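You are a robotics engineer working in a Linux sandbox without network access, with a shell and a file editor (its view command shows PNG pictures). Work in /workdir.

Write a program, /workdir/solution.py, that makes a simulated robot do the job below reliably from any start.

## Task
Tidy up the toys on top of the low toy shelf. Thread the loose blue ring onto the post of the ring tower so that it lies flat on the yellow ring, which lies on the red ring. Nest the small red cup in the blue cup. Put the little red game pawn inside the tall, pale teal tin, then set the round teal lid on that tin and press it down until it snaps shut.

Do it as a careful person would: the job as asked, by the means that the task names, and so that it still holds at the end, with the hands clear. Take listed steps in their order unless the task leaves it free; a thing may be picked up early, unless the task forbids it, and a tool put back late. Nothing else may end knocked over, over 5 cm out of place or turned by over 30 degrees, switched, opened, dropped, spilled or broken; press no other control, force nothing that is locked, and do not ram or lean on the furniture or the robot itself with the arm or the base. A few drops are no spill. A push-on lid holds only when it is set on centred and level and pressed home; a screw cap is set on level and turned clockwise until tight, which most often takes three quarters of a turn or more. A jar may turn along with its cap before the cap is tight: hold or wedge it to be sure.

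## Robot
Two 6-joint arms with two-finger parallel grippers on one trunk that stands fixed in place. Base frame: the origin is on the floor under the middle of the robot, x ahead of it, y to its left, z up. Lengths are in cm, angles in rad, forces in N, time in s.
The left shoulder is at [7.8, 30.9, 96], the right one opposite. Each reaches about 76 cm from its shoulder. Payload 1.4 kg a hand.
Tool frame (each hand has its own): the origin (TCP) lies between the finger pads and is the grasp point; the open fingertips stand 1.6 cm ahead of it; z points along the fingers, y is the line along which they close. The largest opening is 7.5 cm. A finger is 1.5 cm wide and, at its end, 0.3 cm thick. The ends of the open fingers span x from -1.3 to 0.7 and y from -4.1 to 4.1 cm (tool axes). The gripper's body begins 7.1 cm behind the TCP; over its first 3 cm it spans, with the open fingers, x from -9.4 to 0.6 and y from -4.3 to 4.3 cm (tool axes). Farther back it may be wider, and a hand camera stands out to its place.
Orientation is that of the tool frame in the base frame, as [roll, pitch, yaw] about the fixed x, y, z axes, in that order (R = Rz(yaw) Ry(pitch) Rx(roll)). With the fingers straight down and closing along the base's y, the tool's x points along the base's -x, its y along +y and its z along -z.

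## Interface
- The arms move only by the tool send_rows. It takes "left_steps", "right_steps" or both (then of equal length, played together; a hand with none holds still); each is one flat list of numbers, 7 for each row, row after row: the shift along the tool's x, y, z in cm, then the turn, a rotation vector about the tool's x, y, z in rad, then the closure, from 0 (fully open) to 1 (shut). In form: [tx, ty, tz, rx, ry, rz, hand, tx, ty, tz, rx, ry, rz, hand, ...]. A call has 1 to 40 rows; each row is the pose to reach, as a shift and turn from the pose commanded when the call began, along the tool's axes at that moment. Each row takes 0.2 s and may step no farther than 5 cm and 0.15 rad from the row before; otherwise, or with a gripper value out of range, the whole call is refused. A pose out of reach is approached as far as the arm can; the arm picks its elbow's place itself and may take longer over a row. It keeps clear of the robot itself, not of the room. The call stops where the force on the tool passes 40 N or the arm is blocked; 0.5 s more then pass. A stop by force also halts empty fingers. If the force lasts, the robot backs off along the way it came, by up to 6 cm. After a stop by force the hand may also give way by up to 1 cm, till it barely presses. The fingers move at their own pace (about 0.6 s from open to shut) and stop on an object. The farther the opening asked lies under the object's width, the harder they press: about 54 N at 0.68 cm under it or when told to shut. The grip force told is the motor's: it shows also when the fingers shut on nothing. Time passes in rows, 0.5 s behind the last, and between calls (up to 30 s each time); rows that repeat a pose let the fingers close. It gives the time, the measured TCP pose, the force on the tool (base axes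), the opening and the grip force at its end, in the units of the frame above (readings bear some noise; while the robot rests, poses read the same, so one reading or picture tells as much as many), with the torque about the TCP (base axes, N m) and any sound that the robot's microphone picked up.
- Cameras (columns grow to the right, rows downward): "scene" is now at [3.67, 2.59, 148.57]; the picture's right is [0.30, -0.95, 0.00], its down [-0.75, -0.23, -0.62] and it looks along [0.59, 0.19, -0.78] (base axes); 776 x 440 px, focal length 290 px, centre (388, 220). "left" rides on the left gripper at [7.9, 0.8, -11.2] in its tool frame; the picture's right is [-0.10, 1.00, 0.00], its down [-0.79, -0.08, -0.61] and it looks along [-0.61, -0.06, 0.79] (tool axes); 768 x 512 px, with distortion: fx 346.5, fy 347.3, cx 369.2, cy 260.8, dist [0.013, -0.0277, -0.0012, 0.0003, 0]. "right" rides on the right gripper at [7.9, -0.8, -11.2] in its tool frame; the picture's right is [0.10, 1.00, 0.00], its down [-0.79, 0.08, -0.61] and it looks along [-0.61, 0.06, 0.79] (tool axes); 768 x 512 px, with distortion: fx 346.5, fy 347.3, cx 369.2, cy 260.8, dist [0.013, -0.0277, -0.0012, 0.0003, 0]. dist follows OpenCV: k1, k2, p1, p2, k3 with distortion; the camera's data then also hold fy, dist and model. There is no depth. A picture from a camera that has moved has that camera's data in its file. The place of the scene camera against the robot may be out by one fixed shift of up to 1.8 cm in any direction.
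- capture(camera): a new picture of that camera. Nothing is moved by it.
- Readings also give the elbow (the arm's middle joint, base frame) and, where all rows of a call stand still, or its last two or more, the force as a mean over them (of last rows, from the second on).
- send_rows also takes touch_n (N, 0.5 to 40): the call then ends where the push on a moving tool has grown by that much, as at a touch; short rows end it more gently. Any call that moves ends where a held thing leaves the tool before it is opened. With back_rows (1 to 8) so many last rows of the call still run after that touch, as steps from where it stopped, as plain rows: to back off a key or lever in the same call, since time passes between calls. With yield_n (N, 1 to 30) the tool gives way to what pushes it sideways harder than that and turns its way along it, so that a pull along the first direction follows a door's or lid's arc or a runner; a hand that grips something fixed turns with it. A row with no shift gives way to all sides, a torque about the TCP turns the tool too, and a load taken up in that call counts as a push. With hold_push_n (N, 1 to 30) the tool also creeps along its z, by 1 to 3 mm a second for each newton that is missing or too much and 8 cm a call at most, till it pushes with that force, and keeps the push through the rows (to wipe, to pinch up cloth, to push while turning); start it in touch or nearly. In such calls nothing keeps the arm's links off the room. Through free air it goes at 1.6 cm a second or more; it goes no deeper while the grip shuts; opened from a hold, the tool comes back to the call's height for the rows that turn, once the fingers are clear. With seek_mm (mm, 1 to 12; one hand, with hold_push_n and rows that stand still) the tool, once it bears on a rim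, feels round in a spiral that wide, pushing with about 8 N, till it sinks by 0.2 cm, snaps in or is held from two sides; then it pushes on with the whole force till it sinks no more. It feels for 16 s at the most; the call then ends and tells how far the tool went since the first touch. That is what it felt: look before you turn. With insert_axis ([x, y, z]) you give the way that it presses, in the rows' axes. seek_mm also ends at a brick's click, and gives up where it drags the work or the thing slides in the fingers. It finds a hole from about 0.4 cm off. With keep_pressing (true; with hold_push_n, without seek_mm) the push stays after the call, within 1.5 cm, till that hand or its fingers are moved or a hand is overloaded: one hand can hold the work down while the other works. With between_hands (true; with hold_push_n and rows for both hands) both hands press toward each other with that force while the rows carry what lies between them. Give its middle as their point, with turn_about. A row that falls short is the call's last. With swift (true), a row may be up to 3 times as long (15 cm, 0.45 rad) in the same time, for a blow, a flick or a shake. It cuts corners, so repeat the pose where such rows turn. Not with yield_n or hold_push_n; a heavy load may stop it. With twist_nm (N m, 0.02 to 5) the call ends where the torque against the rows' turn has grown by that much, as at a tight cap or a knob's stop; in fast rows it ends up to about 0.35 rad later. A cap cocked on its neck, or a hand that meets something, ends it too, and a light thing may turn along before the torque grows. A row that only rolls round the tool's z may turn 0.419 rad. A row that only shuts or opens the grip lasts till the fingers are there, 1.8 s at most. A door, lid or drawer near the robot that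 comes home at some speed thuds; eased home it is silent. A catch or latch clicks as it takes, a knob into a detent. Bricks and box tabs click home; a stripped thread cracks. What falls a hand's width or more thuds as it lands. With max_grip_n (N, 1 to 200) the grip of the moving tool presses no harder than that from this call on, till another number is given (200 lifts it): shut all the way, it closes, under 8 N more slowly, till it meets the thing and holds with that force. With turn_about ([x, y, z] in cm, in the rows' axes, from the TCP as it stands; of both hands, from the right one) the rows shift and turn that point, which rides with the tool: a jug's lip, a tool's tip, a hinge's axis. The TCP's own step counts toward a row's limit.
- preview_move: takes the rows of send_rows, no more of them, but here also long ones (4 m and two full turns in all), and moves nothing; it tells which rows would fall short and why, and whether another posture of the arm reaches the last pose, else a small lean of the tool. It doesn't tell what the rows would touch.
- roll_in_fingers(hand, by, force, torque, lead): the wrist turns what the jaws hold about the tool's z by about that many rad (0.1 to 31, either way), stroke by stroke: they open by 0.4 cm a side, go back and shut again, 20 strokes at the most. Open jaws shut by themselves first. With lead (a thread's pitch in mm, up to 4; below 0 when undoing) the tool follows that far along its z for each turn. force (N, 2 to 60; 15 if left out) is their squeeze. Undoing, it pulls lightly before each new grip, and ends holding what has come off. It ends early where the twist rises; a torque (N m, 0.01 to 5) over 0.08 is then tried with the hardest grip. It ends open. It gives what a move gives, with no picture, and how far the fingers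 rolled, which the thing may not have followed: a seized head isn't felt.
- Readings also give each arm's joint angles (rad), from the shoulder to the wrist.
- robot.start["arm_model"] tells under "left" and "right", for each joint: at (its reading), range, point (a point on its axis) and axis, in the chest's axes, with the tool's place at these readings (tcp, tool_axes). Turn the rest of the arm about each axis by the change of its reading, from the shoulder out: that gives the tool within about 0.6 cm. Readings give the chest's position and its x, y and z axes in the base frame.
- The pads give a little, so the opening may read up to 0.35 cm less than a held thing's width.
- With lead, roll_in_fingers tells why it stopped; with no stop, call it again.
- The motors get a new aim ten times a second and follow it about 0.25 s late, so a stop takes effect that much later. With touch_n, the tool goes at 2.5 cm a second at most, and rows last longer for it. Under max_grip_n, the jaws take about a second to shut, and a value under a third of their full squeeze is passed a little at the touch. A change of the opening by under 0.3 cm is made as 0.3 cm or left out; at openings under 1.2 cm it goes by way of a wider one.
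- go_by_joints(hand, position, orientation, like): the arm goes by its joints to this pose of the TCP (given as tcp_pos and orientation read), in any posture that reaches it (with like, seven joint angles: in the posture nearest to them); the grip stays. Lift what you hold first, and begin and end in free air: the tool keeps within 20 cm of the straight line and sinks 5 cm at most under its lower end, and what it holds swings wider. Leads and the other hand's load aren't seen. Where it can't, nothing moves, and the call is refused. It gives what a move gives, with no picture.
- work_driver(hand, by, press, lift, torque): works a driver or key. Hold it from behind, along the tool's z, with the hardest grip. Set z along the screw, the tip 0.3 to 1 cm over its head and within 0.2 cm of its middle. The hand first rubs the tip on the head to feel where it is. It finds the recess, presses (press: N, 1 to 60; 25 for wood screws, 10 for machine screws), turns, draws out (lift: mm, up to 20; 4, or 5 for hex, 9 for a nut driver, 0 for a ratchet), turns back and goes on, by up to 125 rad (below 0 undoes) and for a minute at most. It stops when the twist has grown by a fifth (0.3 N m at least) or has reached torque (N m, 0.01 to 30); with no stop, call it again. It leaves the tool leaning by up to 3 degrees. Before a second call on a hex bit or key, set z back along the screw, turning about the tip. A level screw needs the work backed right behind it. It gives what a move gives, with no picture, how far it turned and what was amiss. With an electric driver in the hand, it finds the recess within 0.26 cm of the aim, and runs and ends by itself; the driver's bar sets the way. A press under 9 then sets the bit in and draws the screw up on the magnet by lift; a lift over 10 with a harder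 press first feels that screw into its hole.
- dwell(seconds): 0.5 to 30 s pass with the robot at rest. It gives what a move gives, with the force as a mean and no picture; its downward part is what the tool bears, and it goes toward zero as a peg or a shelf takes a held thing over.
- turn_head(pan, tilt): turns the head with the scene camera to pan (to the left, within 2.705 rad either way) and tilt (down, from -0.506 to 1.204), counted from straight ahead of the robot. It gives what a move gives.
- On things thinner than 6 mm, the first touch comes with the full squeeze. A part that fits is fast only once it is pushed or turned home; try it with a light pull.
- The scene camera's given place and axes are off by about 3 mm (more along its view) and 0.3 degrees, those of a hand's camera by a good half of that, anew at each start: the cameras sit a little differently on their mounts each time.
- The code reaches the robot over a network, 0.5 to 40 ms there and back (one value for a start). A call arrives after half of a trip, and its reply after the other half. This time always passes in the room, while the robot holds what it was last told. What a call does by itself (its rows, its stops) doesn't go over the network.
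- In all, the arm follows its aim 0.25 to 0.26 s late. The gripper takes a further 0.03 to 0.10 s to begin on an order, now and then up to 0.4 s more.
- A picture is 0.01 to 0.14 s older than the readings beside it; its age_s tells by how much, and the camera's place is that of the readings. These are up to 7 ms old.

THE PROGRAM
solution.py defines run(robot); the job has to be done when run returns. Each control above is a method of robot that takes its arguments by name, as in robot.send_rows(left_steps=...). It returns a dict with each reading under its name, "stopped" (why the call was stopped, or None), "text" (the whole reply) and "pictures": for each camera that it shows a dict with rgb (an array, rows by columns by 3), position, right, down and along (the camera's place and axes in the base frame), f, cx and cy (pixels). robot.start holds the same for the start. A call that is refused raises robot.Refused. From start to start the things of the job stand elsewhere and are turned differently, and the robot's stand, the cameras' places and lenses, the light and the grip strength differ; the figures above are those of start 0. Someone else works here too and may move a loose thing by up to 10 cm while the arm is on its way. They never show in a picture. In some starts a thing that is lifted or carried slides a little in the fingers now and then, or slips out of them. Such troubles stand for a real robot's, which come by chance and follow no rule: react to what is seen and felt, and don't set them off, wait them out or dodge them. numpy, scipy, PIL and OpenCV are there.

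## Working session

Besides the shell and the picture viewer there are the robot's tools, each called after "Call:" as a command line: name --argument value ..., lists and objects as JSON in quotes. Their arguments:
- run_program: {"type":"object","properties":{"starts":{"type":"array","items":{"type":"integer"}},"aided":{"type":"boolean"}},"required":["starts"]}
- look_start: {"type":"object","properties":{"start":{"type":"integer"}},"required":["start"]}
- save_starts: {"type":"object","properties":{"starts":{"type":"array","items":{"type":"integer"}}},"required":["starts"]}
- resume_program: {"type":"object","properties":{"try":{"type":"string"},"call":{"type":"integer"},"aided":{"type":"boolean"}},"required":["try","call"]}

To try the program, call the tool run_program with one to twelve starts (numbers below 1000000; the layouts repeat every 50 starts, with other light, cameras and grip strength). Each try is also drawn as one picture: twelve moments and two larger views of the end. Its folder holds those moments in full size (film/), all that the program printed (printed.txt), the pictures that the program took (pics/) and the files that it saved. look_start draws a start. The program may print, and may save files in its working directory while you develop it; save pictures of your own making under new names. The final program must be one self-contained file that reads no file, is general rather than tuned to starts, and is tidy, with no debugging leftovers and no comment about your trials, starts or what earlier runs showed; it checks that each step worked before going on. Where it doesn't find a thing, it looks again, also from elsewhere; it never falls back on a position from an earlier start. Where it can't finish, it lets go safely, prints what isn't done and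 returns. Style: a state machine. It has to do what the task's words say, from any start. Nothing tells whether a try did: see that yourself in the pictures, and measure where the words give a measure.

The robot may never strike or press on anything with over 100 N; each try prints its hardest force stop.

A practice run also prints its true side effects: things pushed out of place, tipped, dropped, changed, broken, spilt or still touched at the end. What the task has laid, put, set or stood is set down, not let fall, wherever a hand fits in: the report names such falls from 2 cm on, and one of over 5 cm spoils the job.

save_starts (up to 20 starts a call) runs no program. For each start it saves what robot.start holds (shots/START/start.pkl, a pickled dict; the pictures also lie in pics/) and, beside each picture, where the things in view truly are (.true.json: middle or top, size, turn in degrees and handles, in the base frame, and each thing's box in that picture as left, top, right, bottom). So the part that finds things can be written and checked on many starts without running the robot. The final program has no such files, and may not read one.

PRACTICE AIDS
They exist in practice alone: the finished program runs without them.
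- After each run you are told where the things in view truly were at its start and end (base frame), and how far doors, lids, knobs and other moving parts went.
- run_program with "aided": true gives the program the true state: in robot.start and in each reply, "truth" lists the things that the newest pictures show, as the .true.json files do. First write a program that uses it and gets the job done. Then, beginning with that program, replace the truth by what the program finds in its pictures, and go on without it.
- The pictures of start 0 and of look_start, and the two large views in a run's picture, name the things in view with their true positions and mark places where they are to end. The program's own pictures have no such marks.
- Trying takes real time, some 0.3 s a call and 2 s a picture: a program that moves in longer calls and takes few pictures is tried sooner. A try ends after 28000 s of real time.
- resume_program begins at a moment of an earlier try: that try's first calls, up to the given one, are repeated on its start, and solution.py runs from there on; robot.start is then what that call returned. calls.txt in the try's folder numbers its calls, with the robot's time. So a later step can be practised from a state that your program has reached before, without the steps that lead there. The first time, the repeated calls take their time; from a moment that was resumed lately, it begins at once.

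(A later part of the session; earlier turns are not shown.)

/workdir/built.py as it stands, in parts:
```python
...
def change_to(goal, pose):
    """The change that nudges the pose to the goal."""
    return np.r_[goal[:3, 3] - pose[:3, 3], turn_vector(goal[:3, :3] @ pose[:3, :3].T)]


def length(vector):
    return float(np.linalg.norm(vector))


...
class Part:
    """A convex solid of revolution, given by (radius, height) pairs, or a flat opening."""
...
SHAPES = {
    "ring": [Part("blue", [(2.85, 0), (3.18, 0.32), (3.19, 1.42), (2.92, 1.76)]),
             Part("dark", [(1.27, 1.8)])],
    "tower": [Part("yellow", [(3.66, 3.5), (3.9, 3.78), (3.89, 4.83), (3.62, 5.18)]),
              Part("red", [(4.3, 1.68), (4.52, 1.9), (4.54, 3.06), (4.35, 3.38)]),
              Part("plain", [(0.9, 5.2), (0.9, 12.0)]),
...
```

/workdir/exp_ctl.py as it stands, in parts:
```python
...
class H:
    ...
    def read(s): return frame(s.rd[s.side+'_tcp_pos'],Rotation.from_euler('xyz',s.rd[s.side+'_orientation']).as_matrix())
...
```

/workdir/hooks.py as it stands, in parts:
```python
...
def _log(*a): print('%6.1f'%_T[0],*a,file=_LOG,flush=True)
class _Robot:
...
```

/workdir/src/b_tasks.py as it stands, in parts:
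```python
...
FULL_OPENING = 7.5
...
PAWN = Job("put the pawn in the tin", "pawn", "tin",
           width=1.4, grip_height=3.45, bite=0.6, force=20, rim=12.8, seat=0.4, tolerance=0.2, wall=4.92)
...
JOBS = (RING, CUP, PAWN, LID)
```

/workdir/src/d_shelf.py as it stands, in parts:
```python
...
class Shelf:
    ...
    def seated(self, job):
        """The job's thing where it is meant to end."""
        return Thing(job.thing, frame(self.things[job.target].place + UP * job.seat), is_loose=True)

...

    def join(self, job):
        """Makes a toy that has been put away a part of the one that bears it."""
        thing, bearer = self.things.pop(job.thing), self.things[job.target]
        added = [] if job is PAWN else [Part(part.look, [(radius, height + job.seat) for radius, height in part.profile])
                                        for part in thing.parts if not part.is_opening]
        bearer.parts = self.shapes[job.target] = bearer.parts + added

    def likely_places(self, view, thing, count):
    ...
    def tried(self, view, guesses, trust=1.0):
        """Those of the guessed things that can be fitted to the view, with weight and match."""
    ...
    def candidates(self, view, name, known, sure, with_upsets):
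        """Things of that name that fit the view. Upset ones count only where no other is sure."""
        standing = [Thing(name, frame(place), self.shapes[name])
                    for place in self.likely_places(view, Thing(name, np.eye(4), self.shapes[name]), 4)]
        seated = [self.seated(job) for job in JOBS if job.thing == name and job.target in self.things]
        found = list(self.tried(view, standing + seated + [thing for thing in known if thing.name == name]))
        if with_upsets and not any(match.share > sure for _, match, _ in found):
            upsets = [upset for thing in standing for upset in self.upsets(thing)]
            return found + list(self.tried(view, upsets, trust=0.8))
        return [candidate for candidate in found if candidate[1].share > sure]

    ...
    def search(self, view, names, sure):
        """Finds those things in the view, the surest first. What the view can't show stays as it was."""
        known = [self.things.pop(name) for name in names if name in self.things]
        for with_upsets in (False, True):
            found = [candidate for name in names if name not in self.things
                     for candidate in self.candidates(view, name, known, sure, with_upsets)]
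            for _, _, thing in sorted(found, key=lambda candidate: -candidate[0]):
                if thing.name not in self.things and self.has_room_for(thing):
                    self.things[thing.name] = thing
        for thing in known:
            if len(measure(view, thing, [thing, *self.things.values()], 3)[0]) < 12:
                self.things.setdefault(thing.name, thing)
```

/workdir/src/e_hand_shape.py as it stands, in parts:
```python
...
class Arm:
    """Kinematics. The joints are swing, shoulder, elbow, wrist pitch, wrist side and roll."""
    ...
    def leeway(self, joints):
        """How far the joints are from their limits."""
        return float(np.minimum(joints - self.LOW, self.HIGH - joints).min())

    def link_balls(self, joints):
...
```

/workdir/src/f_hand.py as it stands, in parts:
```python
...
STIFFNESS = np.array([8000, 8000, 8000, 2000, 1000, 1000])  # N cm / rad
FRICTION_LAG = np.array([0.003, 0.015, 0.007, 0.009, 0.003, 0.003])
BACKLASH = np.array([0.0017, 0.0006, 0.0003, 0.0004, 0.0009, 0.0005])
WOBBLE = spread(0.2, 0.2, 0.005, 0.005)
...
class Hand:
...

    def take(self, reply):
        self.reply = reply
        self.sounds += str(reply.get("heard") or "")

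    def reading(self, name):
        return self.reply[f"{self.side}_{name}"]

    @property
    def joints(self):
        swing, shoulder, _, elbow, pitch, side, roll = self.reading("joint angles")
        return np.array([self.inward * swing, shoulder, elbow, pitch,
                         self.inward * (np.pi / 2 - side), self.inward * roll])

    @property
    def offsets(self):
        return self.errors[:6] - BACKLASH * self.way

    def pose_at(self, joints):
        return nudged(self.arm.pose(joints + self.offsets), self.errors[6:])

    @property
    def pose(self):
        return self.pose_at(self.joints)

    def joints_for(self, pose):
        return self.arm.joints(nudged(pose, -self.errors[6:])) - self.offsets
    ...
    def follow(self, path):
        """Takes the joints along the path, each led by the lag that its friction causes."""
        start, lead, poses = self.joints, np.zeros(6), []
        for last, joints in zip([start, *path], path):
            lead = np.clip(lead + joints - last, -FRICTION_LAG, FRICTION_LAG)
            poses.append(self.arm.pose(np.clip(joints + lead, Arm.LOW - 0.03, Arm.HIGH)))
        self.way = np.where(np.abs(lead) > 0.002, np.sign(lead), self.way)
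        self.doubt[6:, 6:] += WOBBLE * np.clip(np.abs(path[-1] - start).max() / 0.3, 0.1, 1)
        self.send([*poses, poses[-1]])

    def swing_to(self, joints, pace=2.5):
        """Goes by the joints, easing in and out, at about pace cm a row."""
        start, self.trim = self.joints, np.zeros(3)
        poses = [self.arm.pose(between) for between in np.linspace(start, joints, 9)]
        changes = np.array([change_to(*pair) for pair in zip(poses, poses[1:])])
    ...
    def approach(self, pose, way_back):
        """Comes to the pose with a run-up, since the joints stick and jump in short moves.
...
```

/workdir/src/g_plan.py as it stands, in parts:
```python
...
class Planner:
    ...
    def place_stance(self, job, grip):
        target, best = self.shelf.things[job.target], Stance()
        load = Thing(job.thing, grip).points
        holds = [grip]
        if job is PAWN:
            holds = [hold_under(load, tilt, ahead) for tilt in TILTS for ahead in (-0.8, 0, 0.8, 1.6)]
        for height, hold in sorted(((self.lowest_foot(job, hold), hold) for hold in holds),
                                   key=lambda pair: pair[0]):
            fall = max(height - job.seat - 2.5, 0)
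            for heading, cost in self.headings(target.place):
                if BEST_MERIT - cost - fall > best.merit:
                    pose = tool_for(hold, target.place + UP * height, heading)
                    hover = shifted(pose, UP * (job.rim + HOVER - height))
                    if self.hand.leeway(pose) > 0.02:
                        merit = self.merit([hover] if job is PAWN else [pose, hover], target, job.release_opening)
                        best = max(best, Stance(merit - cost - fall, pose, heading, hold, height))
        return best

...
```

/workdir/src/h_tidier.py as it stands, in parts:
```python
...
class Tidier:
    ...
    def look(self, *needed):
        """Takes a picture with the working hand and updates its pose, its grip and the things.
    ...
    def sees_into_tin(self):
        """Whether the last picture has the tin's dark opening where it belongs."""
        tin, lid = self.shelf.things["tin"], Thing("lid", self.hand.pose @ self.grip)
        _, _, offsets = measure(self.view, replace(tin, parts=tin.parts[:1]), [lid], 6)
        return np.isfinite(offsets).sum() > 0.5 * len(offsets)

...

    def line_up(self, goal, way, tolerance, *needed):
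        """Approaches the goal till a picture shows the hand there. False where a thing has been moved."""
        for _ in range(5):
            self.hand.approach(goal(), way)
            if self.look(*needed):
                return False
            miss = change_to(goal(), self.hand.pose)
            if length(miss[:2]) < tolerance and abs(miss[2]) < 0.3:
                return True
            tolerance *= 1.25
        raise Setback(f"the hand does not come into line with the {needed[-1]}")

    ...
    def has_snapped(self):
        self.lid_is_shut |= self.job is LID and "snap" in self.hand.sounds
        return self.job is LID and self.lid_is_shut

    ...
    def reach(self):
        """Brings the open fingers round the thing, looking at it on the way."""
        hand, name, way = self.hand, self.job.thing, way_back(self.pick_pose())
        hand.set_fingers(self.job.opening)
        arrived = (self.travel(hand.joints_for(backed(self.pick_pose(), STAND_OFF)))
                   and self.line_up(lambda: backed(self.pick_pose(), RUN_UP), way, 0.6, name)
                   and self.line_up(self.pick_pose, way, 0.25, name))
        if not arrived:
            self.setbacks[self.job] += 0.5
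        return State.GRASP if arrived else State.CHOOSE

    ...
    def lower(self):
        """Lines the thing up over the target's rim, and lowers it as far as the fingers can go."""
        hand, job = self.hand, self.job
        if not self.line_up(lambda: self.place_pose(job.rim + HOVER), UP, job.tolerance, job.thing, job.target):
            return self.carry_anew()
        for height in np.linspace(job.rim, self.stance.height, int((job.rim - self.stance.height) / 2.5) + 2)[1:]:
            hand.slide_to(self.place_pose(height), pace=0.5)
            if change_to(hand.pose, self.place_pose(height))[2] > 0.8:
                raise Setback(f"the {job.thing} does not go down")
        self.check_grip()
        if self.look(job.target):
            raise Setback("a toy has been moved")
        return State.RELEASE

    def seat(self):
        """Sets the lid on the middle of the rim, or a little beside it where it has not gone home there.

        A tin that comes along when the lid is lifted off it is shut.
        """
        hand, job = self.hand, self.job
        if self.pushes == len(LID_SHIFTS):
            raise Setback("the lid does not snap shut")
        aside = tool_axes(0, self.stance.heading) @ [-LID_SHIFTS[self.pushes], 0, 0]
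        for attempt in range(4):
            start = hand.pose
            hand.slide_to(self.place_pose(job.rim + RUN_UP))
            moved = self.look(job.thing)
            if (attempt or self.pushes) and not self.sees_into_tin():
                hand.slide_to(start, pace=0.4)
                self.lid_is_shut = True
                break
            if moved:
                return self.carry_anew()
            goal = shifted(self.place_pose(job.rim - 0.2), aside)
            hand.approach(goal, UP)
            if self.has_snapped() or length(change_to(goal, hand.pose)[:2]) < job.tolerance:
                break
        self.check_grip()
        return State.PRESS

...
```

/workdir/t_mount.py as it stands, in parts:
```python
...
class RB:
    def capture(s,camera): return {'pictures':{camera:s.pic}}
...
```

```bash
cd /workdir; cp -r src src_v3; python - <<'EOF'
import re
def sub(f,a,b,n=1):
    s=open(f).read(); assert s.count(a)>=1,(f,a); assert n!=1 or s.count(a)==1,(f,a,s.count(a)); open(f,'w').write(s.replace(a,b))
sub('src/e_hand_shape.py','''        """How far the joints are from their limits."""
        return float(np.minimum(joints - self.LOW, self.HIGH - joints).min())
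''','''        """How far the joints are from their limits. For the elbow, the reach that is left counts."""
        spare_reach = (joints[2] - self.FORE_BEND) ** 2 / 2 - 0.01
        return float(min(*(joints - self.LOW), *(self.HIGH - joints), spare_reach))
''')
sub('src/f_hand.py','''FRICTION_LAG = np.array([0.003, 0.015, 0.007, 0.009, 0.003, 0.003])
''','''FRICTION_LAG = np.array([0.004, 0.015, 0.007, 0.009, 0.003, 0.003])  # at a reach of 50 cm
STRETCHED_ELBOW = 0.8
''')
sub('src/f_hand.py','''        """Takes the joints along the path, each led by the lag that its friction causes."""
        start, lead, poses = self.joints, np.zeros(6), []
        for last, joints in zip([start, *path], path):
            lead = np.clip(lead + joints - last, -FRICTION_LAG, FRICTION_LAG)
            poses.append(self.arm.pose(np.clip(joints + lead, Arm.LOW - 0.03, Arm.HIGH)))
''','''        """Takes the joints along the path, each led by the lag that its friction causes.

        A stretched arm goes slowly, for there the hand strays from its readings in quick moves.
        """
        start, lead, poses = self.joints, np.zeros(6), []
        reach = length((self.arm.pose(path[-1])[:3, 3] - self.arm.base)[:2])
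        lag = FRICTION_LAG * [1, reach / 50, 1, 1, 1, 1]
        for last, goal in zip([start, *path], path):
            count = 1 + int(np.abs(goal - last).max() / 0.02) * (min(last[2], goal[2]) < STRETCHED_ELBOW)
            for joints in np.linspace(last, goal, count + 1)[1:]:
                lead = np.clip(lead + (goal - last) / count, -lag, lag)
                poses.append(self.arm.pose(np.clip(joints + lead, Arm.LOW - 0.03, Arm.HIGH)))
''')
sub('src/g_plan.py','''            fall = max(height - job.seat - 2.5, 0)
''','''            fall = max(height - job.seat - 2.5, 0) * (0.4 if job is PAWN else 1)
''')
sub('src/g_plan.py','''for ahead in (-0.8, 0, 0.8, 1.6)]''','''for ahead in (-1.6, -0.8, 0, 0.8, 1.6)]''')
# laden targets
sub('src/d_shelf.py','''    def join(self, job):
        """Makes a toy that has been put away a part of the one that bears it."""
        thing, bearer = self.things.pop(job.thing), self.things[job.target]
        added = [] if job is PAWN else [Part(part.look, [(radius, height + job.seat) for radius, height in part.profile])
                                        for part in thing.parts if not part.is_opening]
        bearer.parts = self.shapes[job.target] = bearer.parts + added
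''','''    def join(self, job):
        """Makes a toy that has been put away a part of the one that bears it."""
        del self.things[job.thing]
        self.things[job.target].parts = self.shapes[job.target] = job.end_shape
''')
sub('src/b_tasks.py','''    @property
    def release_opening(self):
        return min(self.width + 1.0, FULL_OPENING) if self.wall else self.opening
''','''    @property
    def release_opening(self):
        return min(self.width + 1.0, FULL_OPENING) if self.wall else self.opening

    @property
    def end_shape(self):
        """The target's parts, with those of the seated thing if that shows above the wall."""
        parts = [Part(part.look, [(radius, height + self.seat) for radius, height in part.profile])
                 for part in SHAPES[self.thing] if not part.is_opening]
        return SHAPES[self.target] + parts * bool(not self.wall or parts[-1].heights[-1] > self.rim)
''')
sub('src/d_shelf.py','''        seated = [self.seated(job) for job in JOBS if job.thing == name and job.target in self.things]
        found = list(self.tried(view, standing + seated + [thing for thing in known if thing.name == name]))
''','''        guesses = standing + [thing for thing in known if thing.name == name]
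        for job in JOBS:
            if job.thing == name and job.target in self.things:
                guesses.append(self.seated(job))
            if job.target == name and job.thing not in self.things and job is not PAWN:
                guesses += [replace(thing, parts=job.end_shape) for thing in guesses]
        found = list(self.tried(view, guesses))
''')
sub('src/d_shelf.py','''                    self.things[thing.name] = thing
''','''                    self.things[thing.name] = replace(thing, parts=self.shapes[thing.name])
''')
sub('src/h_tidier.py','''    def line_up(self, goal, way, tolerance, *needed):
        """Approaches the goal till a picture shows the hand there. False where a thing has been moved."""
        for _ in range(5):
            self.hand.approach(goal(), way)
            if self.look(*needed):
                return False
            miss = change_to(goal(), self.hand.pose)
            if length(miss[:2]) < tolerance and abs(miss[2]) < 0.3:
                return True
            tolerance *= 1.25
''','''    def line_up(self, goal, way, aside, up, *needed):
        """Approaches the goal till a picture shows the hand no farther aside and up or down from it.

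        False where a thing has been moved.
        """
        for attempt in range(5):
            self.hand.approach(goal(), way)
            if self.look(*needed):
                return False
            miss = change_to(goal(), self.hand.pose)
            if length(miss[:2]) < aside * (1 + 0.35 * attempt) and abs(miss[2]) < up + 0.06 * attempt:
                return True
''')
sub('src/h_tidier.py','way, 0.6, name)','way, 0.6, 0.8, name)')
sub('src/h_tidier.py','way, 0.25, name)','way, 0.25, 0.3, name)')
sub('src/h_tidier.py','UP, job.tolerance, job.thing, job.target)','UP, job.tolerance, 0.7, job.thing, job.target)')
sub('src/h_tidier.py','[2] > 0.8:','[2] > 1.3:')
sub('src/h_tidier.py','''            if (attempt or self.pushes) and not self.sees_into_tin():''','''            if self.has_snapped() or ((attempt or self.pushes) and not self.sees_into_tin()):''')
EOF
cat >> hooks.py <<'EOF'

_run2=run
def run(robot):
    try: _run2(robot)
    finally:
        if robot.start.get('truth'):
            r=_Robot(robot); _TRUTH.clear(); r.capture(camera='scene'); o=[]
            for j in JOBS:
                if j.thing in _TRUTH and j.target in _TRUTH:
                    d=_TRUTH[j.thing]-_TRUTH[j.target]; o.append('%s %.1f z%.1f t%.0f'%(j.thing,length(d[:2]),d[2],_TRUTH[j.thing][3]))
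                else: o.append(j.thing+(' unseen' if j.thing not in _TRUTH else ' at %s'%_TRUTH[j.thing]))
            _log('END',' | '.join(o))
EOF
./mk.sh hooks.py; timeout 550 python t_plan.py
```

```text
1748 solution.py
0 l 38 m7.3 g2.8 l1.19/0.57 | l 58 m4.5 g1.0 l0.12/0.78 t58 f0.0 | r 26 m5.7 g6.3 l0.93/0.40 t54 f6.8 | - 1.2s
1 l 34 m7.3 g4.8 l0.86/0.92 | l 46 m7.0 g1.9 l0.40/1.09 t46 f0.0 | r 30 m6.1 g2.8 l0.99/0.47 t46 f5.8 | r 46 m7.3 g2.9 l1.14/0.48 2.3s
2 l 34 m7.3 g4.8 l1.00/0.93 | l 50 m6.1 g1.2 l0.55/1.10 t50 f0.0 | r 22 m6.3 g6.3 l0.89/0.59 t42 f5.5 | - 1.6s
3 l 34 m7.3 g2.7 l0.85/1.08 | l 54 m6.1 g1.3 l0.64/0.97 t54 f0.0 | r 30 m6.1 g3.8 l0.89/0.52 t46 f5.8 | - 1.9s
4 l 34 m7.3 g4.8 l0.64/1.21 | l 42 m7.1 g5.3 l1.09/0.66 t42 f0.0 | r 30 m6.5 g5.9 l1.00/0.53 t38 f4.9 | - 1.9s
5 l 34 m7.3 g3.4 l0.66/0.60 | l 54 m6.6 g2.1 l0.31/0.74 t54 f0.0 | r 30 m6.1 g6.3 l1.03/0.50 t46 f5.8 | - 1.6s
6 l 34 m7.3 g4.8 l0.92/1.03 | l 50 m6.4 g1.5 l0.64/1.00 t50 f0.0 | r 26 m5.9 g2.0 l0.85/0.49 t50 f6.4 | - 1.4s
7 l 34 m7.3 g2.9 l1.21/1.11 | l 54 m6.5 g1.6 l0.53/0.92 t54 f0.0 | r 30 m6.4 g6.3 l0.81/0.48 t38 f4.9 | r 38 m7.4 g4.9 l1.13/0.49 1.3s
8 l 34 m7.3 g4.8 l0.53/1.06 | l 34 m7.4 g2.4 l1.05/0.58 t34 f0.0 | r 22 m6.3 g5.0 l0.70/0.57 t42 f5.5 | r 38 m7.4 g4.5 l1.13/0.43 1.5s
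9 l 34 m7.3 g4.8 l0.75/0.95 | l 38 m7.1 g2.1 l0.34/1.16 t38 f0.0 | r 26 m5.8 g6.3 l0.82/0.45 t50 f6.8 | - 1.8s
10 l 34 m7.3 g4.8 l1.19/0.51 | l 58 m2.5 g0.2 l0.14/0.98 t58 f0.0 | r 22 m5.5 g6.3 l0.65/0.40 t58 f7.5 | - 1.9s
11 l 30 m7.1 g2.3 l0.69/1.13 | l 46 m7.0 g2.1 l0.36/1.18 t46 f0.0 | r 30 m6.4 g6.3 l0.64/0.48 t38 f4.9 | r 38 m7.4 g5.0 l1.21/0.49 1.5s
12 l 34 m7.3 g3.7 l0.78/1.10 | l 54 m6.3 g1.4 l0.76/0.73 t54 f0.0 | l 30 m5.7 g6.3 l0.47/0.48 t54 f6.7 | - 1.8s
13 l 34 m7.3 g2.2 l1.20/1.04 | l 38 m7.1 g2.0 l0.40/1.15 t38 f0.0 | r 22 m6.9 g6.3 l0.70/0.67 t30 f3.9 | r 30 m7.5 g5.7 l1.12/0.65 1.2s
14 l 38 m7.3 g3.8 l0.92/0.54 | r 58 m4.2 g1.0 l0.08/0.66 t58 f0.0 | r 26 m5.8 g4.3 l0.95/0.45 t54 f6.8 | - 1.1s
15 l 34 m7.2 g2.0 l1.19/1.14 | l 58 m4.8 g0.6 l0.95/0.43 t58 f0.0 | r 22 m6.7 g2.2 l1.04/0.55 t30 f3.9 | r 30 m7.5 g5.3 l1.14/0.54 1.8s
16 l 34 m7.3 g4.8 l0.80/1.02 | l 38 m7.2 g2.0 l0.39/1.13 t38 f0.0 | r 22 m6.8 g2.0 l1.06/0.62 t30 f3.9 | r 30 m7.5 g5.7 l1.12/0.61 1.3s
17 l 34 m7.3 g4.8 l0.83/1.10 | l 30 m7.4 g2.3 l0.70/1.05 t30 f0.0 | r 26 m5.8 g6.3 l0.88/0.44 t50 f6.8 | - 1.8s
18 l 34 m7.3 g4.8 l0.96/1.02 | l 54 m6.8 g2.1 l0.63/1.02 t54 f0.0 | r 22 m6.7 g4.5 l1.01/0.57 t34 f4.6 | r 30 m7.5 g3.6 l0.78/0.42 1.6s
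19 l 34 m7.3 g2.2 l1.04/0.58 | l 54 m6.7 g2.1 l0.38/0.85 t54 f0.0 | r 22 m5.4 g6.3 l1.15/0.39 t62 f7.8 | - 2.3s
20 l 34 m7.3 g2.3 l0.92/0.95 | l 34 m7.2 g2.4 l0.40/1.10 t34 f0.0 | r 22 m6.6 g5.8 l0.84/0.62 t34 f4.6 | r 34 m7.5 g2.8 l1.05/0.62 1.9s
21 l 34 m7.3 g4.8 l0.63/1.09 | l 26 m7.3 g2.4 l0.59/0.39 t26 f0.0 | r 22 m6.5 g2.0 l1.00/0.52 t34 f5.0 | r 34 m7.5 g5.2 l1.23/0.45 1.7s
22 l 34 m7.3 g4.8 l0.65/0.91 | r 34 m7.4 g4.1 l0.35/1.05 t34 f0.0 | r 30 m6.5 g6.3 l1.00/0.56 t38 f4.9 | r 34 m7.5 g4.7 l1.10/0.43 1.9s
23 l 34 m7.3 g4.8 l1.05/0.45 | - | r 26 m5.4 g6.3 l1.07/0.41 t58 f7.7 | - 1.8s
24 l 34 m7.3 g3.8 l1.06/0.86 | l 54 m6.2 g1.3 l0.40/0.94 t54 f0.0 | r 34 m6.1 g2.3 l1.22/0.47 t42 f5.6 | - 1.6s
25 l 34 m7.3 g2.3 l1.15/0.92 | l 26 m7.5 g2.7 l0.36/0.68 t26 f0.0 | r 34 m5.6 g3.3 l0.96/0.42 t54 f7.0 | - 2.1s
26 l 34 m7.3 g4.8 l0.99/1.14 | l 38 m7.3 g3.8 l0.92/0.82 t38 f0.0 | r 22 m6.5 g6.3 l0.77/0.50 t34 f5.0 | r 34 m7.5 g3.2 l1.13/0.43 1.9s
27 l 34 m7.3 g4.8 l0.95/1.15 | l 26 m7.5 g2.6 l0.51/0.62 t26 f0.0 | r 30 m6.5 g6.3 l0.63/0.56 t38 f4.9 | r 34 m7.5 g3.2 l1.12/0.43 1.8s
28 l 34 m7.3 g2.8 l1.07/1.16 | l 26 m7.5 g3.4 l0.46/0.88 t26 f0.0 | r 30 m6.1 g4.6 l1.16/0.51 t46 f5.8 | r 42 m7.4 g3.9 l1.19/0.39 1.9s
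29 l 34 m7.3 g4.8 l1.08/0.67 | l 58 m5.1 g1.0 l0.25/0.78 t58 f0.0 | r 26 m5.8 g6.3 l0.85/0.43 t54 f6.8 | - 1.1s
30 l 34 m7.3 g4.1 l0.58/0.82 | l 34 m7.0 g3.7 l0.37/0.88 t34 f0.0 | r 22 m6.9 g3.6 l0.90/0.52 t30 f3.9 | r 34 m7.5 g2.0 l1.04/0.65 1.5s
31 l 34 m7.3 g4.0 l0.82/1.07 | l 38 m7.2 g2.2 l0.36/0.74 t38 f0.0 | r 30 m6.1 g6.3 l1.08/0.48 t46 f5.8 | - 1.3s
32 l 34 m7.3 g4.8 l0.65/0.99 | l 50 m5.8 g1.0 l0.55/1.04 t50 f0.0 | r 30 m6.5 g5.1 l0.99/0.52 t38 f4.9 | - 1.3s
33 l 34 m7.3 g4.8 l1.15/0.87 | l 38 m7.3 g3.7 l0.46/0.58 t38 f0.0 | r 26 m5.8 g6.3 l0.97/0.46 t54 f6.8 | r 50 m7.0 g1.8 l1.09/0.35 1.9s
34 l 34 m7.3 g4.8 l0.86/0.90 | l 42 m7.1 g2.0 l0.40/1.07 t42 f0.0 | r 22 m5.9 g6.3 l1.17/0.54 t50 f6.5 | r 46 m7.3 g2.9 l1.02/0.42 1.6s
35 l 34 m7.3 g4.8 l0.61/0.77 | l 58 m4.4 g0.7 l0.26/0.33 t58 f0.0 | r 34 m5.6 g6.3 l0.97/0.45 t58 f7.1 | - 1.2s
36 l 34 m7.3 g2.7 l1.13/1.23 | l 38 m7.3 g2.3 l0.58/0.97 t38 f0.0 | r 14 m6.6 g6.3 l0.81/0.71 t34 f4.5 | r 34 m7.5 g3.5 l1.12/0.68 1.7s
37 l 34 m7.3 g4.8 l0.72/1.12 | l 46 m7.0 g2.1 l0.57/1.02 t46 f0.0 | r 26 m5.8 g6.3 l0.86/0.44 t50 f6.8 | - 1.6s
38 l 34 m7.3 g4.8 l0.84/1.21 | l 26 m7.5 g2.0 l0.57/0.65 t26 f0.0 | r 22 m6.7 g4.6 l1.04/0.52 t34 f4.6 | r 30 m7.5 g5.3 l0.97/0.37 1.6s
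39 l 34 m7.3 g4.8 l0.98/0.55 | l 54 m6.1 g1.5 l0.30/1.04 t54 f0.0 | r 26 m5.5 g6.3 l1.20/0.41 t58 f7.4 | - 1.8s
```

Call:
run_program --starts '[0,9,10,14,15,19,23,25,29,32,35,39]' --aided true

```text
start 0: the program ran to its end; ended at 521 s after 265 calls; force stops 0; side effects: none; picture: runs/023_start0/film.png
truly, at the start (base frame, cm): tower ring middle [52.3, 12.2, 70.9], turned -80.0 degrees; tower ring middle [62.8, 17.0, 74.3], turned 180.0 degrees; stacking cup middle [69.2, -1.3, 72.0], turned 103.0 degrees; stacking cup top [54.8, -8.8, 70.5], turned -52.0 degrees; game pawn middle [55.1, -30.3, 72.1], turned -174.0 degrees; tea caddy middle [68.8, -12.5, 76.4], turned 83.0 degrees; leafy plant middle [55.3, 49.8, 85.2], turned 180.0 degrees; stacking cup middle [54.8, -8.8, 72.1], turned -52.0 degrees
truly, at the end (base frame, cm): tower ring middle [62.8, 17.0, 76.1], turned -71.0 degrees; tower ring middle [62.8, 17.0, 74.3], turned 180.0 degrees; stacking cup middle [54.2, -8.9, 73.0], turned -87.0 degrees; stacking cup top [54.2, -8.9, 70.5], turned -51.0 degrees; tea caddy middle [69.8, -12.3, 76.4], turned 83.0 degrees
CARRY: the left arm was stopped: stopped in row 8 (left hand): the held thing left the tool; the commanded pose is now the measured one
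PRESS: the right arm was stopped: stopped in row 6 (right hand): the arm was blocked; the commanded pose is now the measured one
RELEASE: the right arm was stopped: stopped in row 2 (right hand): the arm was blocked; the commanded pose is now the measured one
SEARCH: not to be found: tin
SEARCH: not to be found: tin
SEARCH: not to be found: tin
Done: thread the blue ring onto the post
Done: nest the red cup in the blue cup
Done: put the pawn in the tin
NOT done: press the lid onto the tin

start 9: the program ran to its end; ended at 239 s after 157 calls; force stops 0; side effects: none; picture: runs/023_start9/film.png
truly, at the start (base frame, cm): tower ring middle [41.7, 14.2, 70.9], turned 56.0 degrees; tower ring middle [57.9, 27.0, 74.3], turned 180.0 degrees; stacking cup middle [63.9, 10.9, 72.0], turned -15.0 degrees; stacking cup top [48.9, 1.9, 70.5], turned -101.0 degrees; game pawn middle [39.7, -14.3, 72.1], turned 84.0 degrees; tea caddy middle [63.9, -3.0, 76.4], turned 180.0 degrees; leafy plant middle [50.3, 59.8, 85.2], turned 180.0 degrees; stacking cup middle [48.9, 1.9, 72.1], turned -101.0 degrees
truly, at the end (base frame, cm): tower ring middle [57.8, 26.9, 76.1], turned 77.0 degrees; tower ring middle [57.9, 27.0, 74.3], turned 180.0 degrees; stacking cup middle [48.9, 2.0, 72.9], turned -44.0 degrees; stacking cup top [48.9, 2.0, 70.5], turned -100.0 degrees; game pawn middle [66.6, -2.1, 72.5], turned 95.0 degrees; tea caddy middle [63.7, -3.0, 76.4], turned 179.0 degrees; leafy plant middle [50.3, 59.8, 85.2], turned 180.0 degrees
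Done: thread the blue ring onto the post
Done: nest the red cup in the blue cup
Done: put the pawn in the tin
Done: press the lid onto the tin

start 10: the program ran to its end; ended at 256 s after 162 calls; force stops 0; side effects: none; picture: runs/023_start10/film.png
truly, at the start (base frame, cm): tower ring middle [47.1, 3.4, 70.9], turned 168.0 degrees; tower ring middle [62.8, 22.0, 74.3], turned 180.0 degrees; stacking cup middle [69.9, 1.8, 72.0], turned 65.0 degrees; stacking cup top [59.8, 5.7, 70.5], turned 91.0 degrees; game pawn middle [49.8, -4.5, 72.1], turned -30.0 degrees; tea caddy middle [68.8, -8.0, 76.4], turned 180.0 degrees; stacking cup middle [59.8, 5.7, 72.1], turned 91.0 degrees; tower ring middle [62.8, 22.0, 72.5], turned 180.0 degrees; ring tower middle [62.8, 22.0, 76.0], turned 180.0 degrees
truly, at the end (base frame, cm): tower ring middle [62.6, 22.0, 76.1], turned 174.0 degrees; tower ring middle [62.8, 22.0, 74.3], turned 180.0 degrees; stacking cup middle [60.1, 5.6, 72.9], turned 79.0 degrees; stacking cup top [60.1, 5.6, 70.5], turned 90.0 degrees; game pawn middle [71.3, -7.5, 72.5], turned -39.0 degrees; tea caddy middle [69.1, -7.8, 76.4], turned 180.0 degrees
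Done: thread the blue ring onto the post
Done: nest the red cup in the blue cup
Done: put the pawn in the tin
Done: press the lid onto the tin

start 14: the program ran to its end; ended at 227 s after 150 calls; force stops 0; side effects: none; picture: runs/023_start14/film.png
truly, at the start (base frame, cm): tower ring middle [47.9, -4.1, 70.9], turned -62.0 degrees; tower ring middle [63.1, 17.0, 74.3], turned 180.0 degrees; stacking cup middle [70.4, -0.9, 72.0], turned 4.0 degrees; stacking cup top [53.1, -17.4, 70.5], turned -58.0 degrees; game pawn middle [54.8, -27.4, 72.1], turned -48.0 degrees; tea caddy middle [68.6, -14.3, 76.4], turned -12.0 degrees; stacking cup middle [53.1, -17.4, 72.1], turned -58.0 degrees
truly, at the end (base frame, cm): tower ring middle [62.8, 17.1, 76.1], turned -40.0 degrees; tower ring middle [63.1, 17.0, 74.3], turned -180.0 degrees; stacking cup middle [53.2, -17.4, 72.9], turned -2.0 degrees; stacking cup top [53.2, -17.4, 70.5], turned -58.0 degrees; tea caddy middle [66.7, -14.9, 76.4], turned -13.0 degrees
SEAT: the tin does not show where it should be
Done: thread the blue ring onto the post
Done: nest the red cup in the blue cup
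Done: put the pawn in the tin
Done: press the lid onto the tin

start 15: the program ran to its end; ended at 236 s after 149 calls; force stops 0; side effects: none; picture: runs/023_start15/film.png
truly, at the start (base frame, cm): tower ring middle [45.5, 3.1, 70.9], turned 63.0 degrees; tower ring middle [51.2, 17.0, 74.3], turned 180.0 degrees; stacking cup middle [58.9, 1.2, 72.0], turned 144.0 degrees; stacking cup top [36.0, 1.4, 70.5], turned -102.0 degrees; game pawn middle [44.0, -6.4, 72.1], turned 37.0 degrees; tea caddy middle [55.5, -9.4, 76.4], turned -174.0 degrees; leafy plant middle [45.3, 49.8, 85.2], turned 180.0 degrees; stacking cup middle [36.0, 1.4, 72.1], turned -102.0 degrees; tea caddy lid middle [54.2, -27.0, 71.7], turned 180.0 degrees
truly, at the end (base frame, cm): tower ring middle [51.0, 17.1, 76.1], turned 84.0 degrees; tower ring middle [51.2, 17.0, 74.3], turned 180.0 degrees; stacking cup middle [36.1, 1.4, 72.9], turned 133.0 degrees; stacking cup top [36.1, 1.4, 70.5], turned -103.0 degrees; game pawn middle [57.8, -9.1, 72.5], turned -24.0 degrees; tea caddy middle [55.5, -9.4, 76.4], turned -174.0 degrees; leafy plant middle [45.3, 49.8, 85.2], turned 180.0 degrees
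Done: thread the blue ring onto the post
Done: nest the red cup in the blue cup
Done: put the pawn in the tin
Done: press the lid onto the tin

start 19: the program ran to its end; ended at 244 s after 144 calls; force stops 0; side effects: none; picture: runs/023_start19/film.png
truly, at the start (base frame, cm): tower ring middle [49.6, 18.1, 70.9], turned -81.0 degrees; tower ring middle [62.4, 27.0, 74.3], turned 180.0 degrees; stacking cup middle [66.3, 6.9, 72.0], turned 16.0 degrees; stacking cup top [51.6, 8.5, 70.5], turned 8.0 degrees; game pawn middle [44.8, -13.3, 72.1], turned 29.0 degrees; tea caddy middle [68.4, -3.0, 76.4], turned 180.0 degrees; leafy plant middle [55.3, 59.8, 85.2], turned 180.0 degrees; stacking cup middle [51.6, 8.5, 72.1], turned 8.0 degrees
truly, at the end (base frame, cm): tower ring middle [62.1, 27.0, 76.1], turned -69.0 degrees; tower ring middle [62.4, 27.0, 74.3], turned 180.0 degrees; stacking cup middle [51.4, 8.6, 72.9], turned 41.0 degrees; stacking cup top [51.4, 8.6, 70.5], turned 7.0 degrees; game pawn middle [71.5, -1.5, 72.5], turned 28.0 degrees; tea caddy middle [68.6, -2.7, 76.4], turned -180.0 degrees
Done: thread the blue ring onto the post
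Done: nest the red cup in the blue cup
Done: put the pawn in the tin
Done: press the lid onto the tin

start 23: the program ran to its end; ended at 333 s after 222 calls; force stops 0; side effects: none; picture: runs/023_start23/film.png
truly, at the start (base frame, cm): tower ring middle [48.9, 15.4, 70.9], turned 32.0 degrees; tower ring middle [63.5, 22.0, 74.3], turned 180.0 degrees; stacking cup middle [68.5, 4.8, 72.0], turned 166.0 degrees; stacking cup top [58.3, 3.2, 70.5], turned 55.0 degrees; game pawn middle [44.6, -12.5, 72.1], turned 46.0 degrees; tea caddy middle [69.5, -8.0, 76.4], turned 180.0 degrees; leafy plant middle [55.3, 54.8, 85.2], turned 180.0 degrees
truly, at the end (base frame, cm): tower ring middle [63.2, 22.1, 76.1], turned 46.0 degrees; tower ring middle [63.5, 22.0, 74.3], turned 180.0 degrees; stacking cup middle [58.6, 3.2, 73.1], turned 163.0 degrees; stacking cup top [58.6, 3.2, 70.5], turned 59.0 degrees; tea caddy middle [69.3, -7.9, 76.4], turned 179.0 degrees
REACH: the lid does not show where it should be
REACH: the lid does not show where it should be
REACH: the lid does not show where it should be
Done: thread the blue ring onto the post
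Done: nest the red cup in the blue cup
Done: put the pawn in the tin
Done: press the lid onto the tin

start 25: the program ran to its end; ended at 227 s after 142 calls; force stops 0; side effects: none; picture: runs/023_start25/film.png
truly, at the start (base frame, cm): tower ring middle [49.7, 12.7, 70.9], turned -155.0 degrees; tower ring middle [58.0, 24.0, 74.3], turned 180.0 degrees; stacking cup middle [59.2, 12.4, 72.0], turned -76.0 degrees; stacking cup top [50.9, 3.6, 70.5], turned -171.0 degrees; game pawn middle [51.8, -5.1, 72.1], turned -129.0 degrees; tea caddy middle [66.0, -3.7, 76.4], turned 23.0 degrees; stacking cup middle [50.9, 3.6, 72.1], turned -171.0 degrees; tower ring middle [58.0, 24.0, 72.5], turned 180.0 degrees; ring tower middle [58.0, 24.0, 76.0], turned 180.0 degrees
truly, at the end (base frame, cm): tower ring middle [57.9, 24.0, 76.1], turned -129.0 degrees; tower ring middle [58.0, 24.0, 74.3], turned 180.0 degrees; stacking cup middle [50.8, 3.7, 72.9], turned -93.0 degrees; stacking cup top [50.8, 3.7, 70.5], turned -172.0 degrees; game pawn middle [68.3, -2.3, 72.5], turned -132.0 degrees; tea caddy middle [66.1, -3.5, 76.4], turned 24.0 degrees
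Done: thread the blue ring onto the post
Done: nest the red cup in the blue cup
Done: put the pawn in the tin
Done: press the lid onto the tin

start 29: the program ran to its end; ended at 242 s after 152 calls; force stops 0; side effects: none; picture: runs/023_start29/film.png
truly, at the start (base frame, cm): tower ring middle [47.2, 9.9, 70.9], turned -76.0 degrees; tower ring middle [60.9, 22.0, 74.3], turned 180.0 degrees; stacking cup middle [68.4, 1.9, 72.0], turned -152.0 degrees; stacking cup top [45.8, -4.5, 70.5], turned 13.0 degrees; game pawn middle [55.8, -25.4, 72.1], turned 90.0 degrees; tea caddy middle [66.9, -8.0, 76.4], turned 180.0 degrees; stacking cup middle [45.8, -4.5, 72.1], turned 13.0 degrees; tower ring middle [60.9, 22.0, 72.5], turned 180.0 degrees; ring tower middle [60.9, 22.0, 76.0], turned 180.0 degrees
truly, at the end (base frame, cm): tower ring middle [60.6, 22.0, 76.1], turned -63.0 degrees; tower ring middle [60.9, 22.0, 74.3], turned 180.0 degrees; stacking cup middle [45.8, -4.5, 72.9], turned -155.0 degrees; stacking cup top [45.8, -4.5, 70.5], turned 14.0 degrees; game pawn middle [69.8, -6.8, 72.5], turned 104.0 degrees; tea caddy middle [67.1, -7.8, 76.4], turned -180.0 degrees
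Done: thread the blue ring onto the post
Done: nest the red cup in the blue cup
Done: put the pawn in the tin
Done: press the lid onto the tin

start 32: the program ran to its end; ended at 287 s after 192 calls; force stops 0; side effects: none; picture: runs/023_start32/film.png
truly, at the start (base frame, cm): tower ring middle [41.8, 21.9, 70.9], turned 170.0 degrees; tower ring middle [56.9, 22.0, 74.3], turned -180.0 degrees; stacking cup middle [61.7, 4.4, 72.0], turned -115.0 degrees; stacking cup top [46.1, -3.3, 70.5], turned 140.0 degrees; game pawn middle [46.6, -17.4, 72.1], turned -104.0 degrees; tea caddy middle [58.0, -5.8, 76.4], turned -174.0 degrees; stacking cup middle [46.1, -3.3, 72.1], turned 140.0 degrees; tower ring middle [56.9, 22.0, 72.5], turned -180.0 degrees; ring tower middle [56.9, 22.0, 76.0], turned -180.0 degrees
truly, at the end (base frame, cm): tower ring middle [56.7, 22.0, 76.1], turned 173.0 degrees; tower ring middle [56.9, 22.0, 74.3], turned 180.0 degrees; stacking cup middle [46.0, -3.4, 72.9], turned -96.0 degrees; stacking cup top [46.1, -3.4, 70.5], turned 139.0 degrees; game pawn middle [59.5, -4.9, 72.5], turned -95.0 degrees; tea caddy middle [57.5, -5.9, 76.4], turned -173.0 degrees; leafy plant middle [50.3, 54.8, 85.2], turned 180.0 degrees
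Done: thread the blue ring onto the post
Done: nest the red cup in the blue cup
Done: put the pawn in the tin
Done: press the lid onto the tin

start 35: the program ran to its end; ended at 247 s after 154 calls; force stops 0; side effects: none; picture: runs/023_start35/film.png
truly, at the start (base frame, cm): tower ring middle [50.6, -4.3, 70.9], turned 50.0 degrees; tower ring middle [58.0, 14.6, 74.3], turned 180.0 degrees; stacking cup middle [68.6, 2.5, 72.0], turned 78.0 degrees; stacking cup top [57.6, -14.3, 70.5], turned 61.0 degrees; game pawn middle [49.7, -31.2, 72.1], turned -104.0 degrees; tea caddy middle [68.2, -8.8, 76.4], turned 88.0 degrees; stacking cup middle [57.6, -14.3, 72.1], turned 61.0 degrees; tower ring middle [58.0, 14.6, 72.5], turned 180.0 degrees; ring tower middle [58.0, 14.6, 76.0], turned 180.0 degrees
truly, at the end (base frame, cm): tower ring middle [57.9, 14.6, 76.1], turned 71.0 degrees; tower ring middle [58.0, 14.6, 74.3], turned 180.0 degrees; stacking cup middle [57.8, -14.5, 73.3], turned 41.0 degrees; stacking cup top [57.8, -14.5, 70.5], turned 61.0 degrees; game pawn middle [71.3, -7.7, 72.5], turned -88.0 degrees; tea caddy middle [68.3, -8.6, 76.4], turned 88.0 degrees
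Done: thread the blue ring onto the post
Done: nest the red cup in the blue cup
Done: put the pawn in the tin
Done: press the lid onto the tin

start 39: the program ran to its end; ended at 279 s after 182 calls; force stops 0; side effects: none; picture: runs/023_start39/film.png
truly, at the start (base frame, cm): tower ring middle [49.2, 22.4, 70.9], turned -97.0 degrees; tower ring middle [62.8, 27.0, 74.3], turned -180.0 degrees; stacking cup middle [68.8, 7.4, 72.0], turned -152.0 degrees; stacking cup top [55.3, 2.1, 70.5], turned -20.0 degrees; game pawn middle [49.2, -14.5, 72.1], turned -146.0 degrees; tea caddy middle [67.1, -4.0, 76.4], turned 70.0 degrees; stacking cup middle [55.3, 2.1, 72.1], turned -20.0 degrees
truly, at the end (base frame, cm): tower ring middle [62.6, 27.0, 76.1], turned 106.0 degrees; tower ring middle [62.8, 27.0, 74.3], turned 180.0 degrees; stacking cup middle [54.9, 1.9, 72.9], turned -145.0 degrees; stacking cup top [54.9, 1.9, 70.5], turned -21.0 degrees; game pawn middle [70.1, -2.7, 72.5], turned -146.0 degrees; tea caddy middle [67.5, -3.8, 76.4], turned 70.0 degrees
CARRY: the left arm was stopped: stopped in row 9 (left hand): the held thing left the tool; the commanded pose is now the measured one
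Done: thread the blue ring onto the post
Done: nest the red cup in the blue cup
Done: put the pawn in the tin
Done: press the lid onto the tin
```

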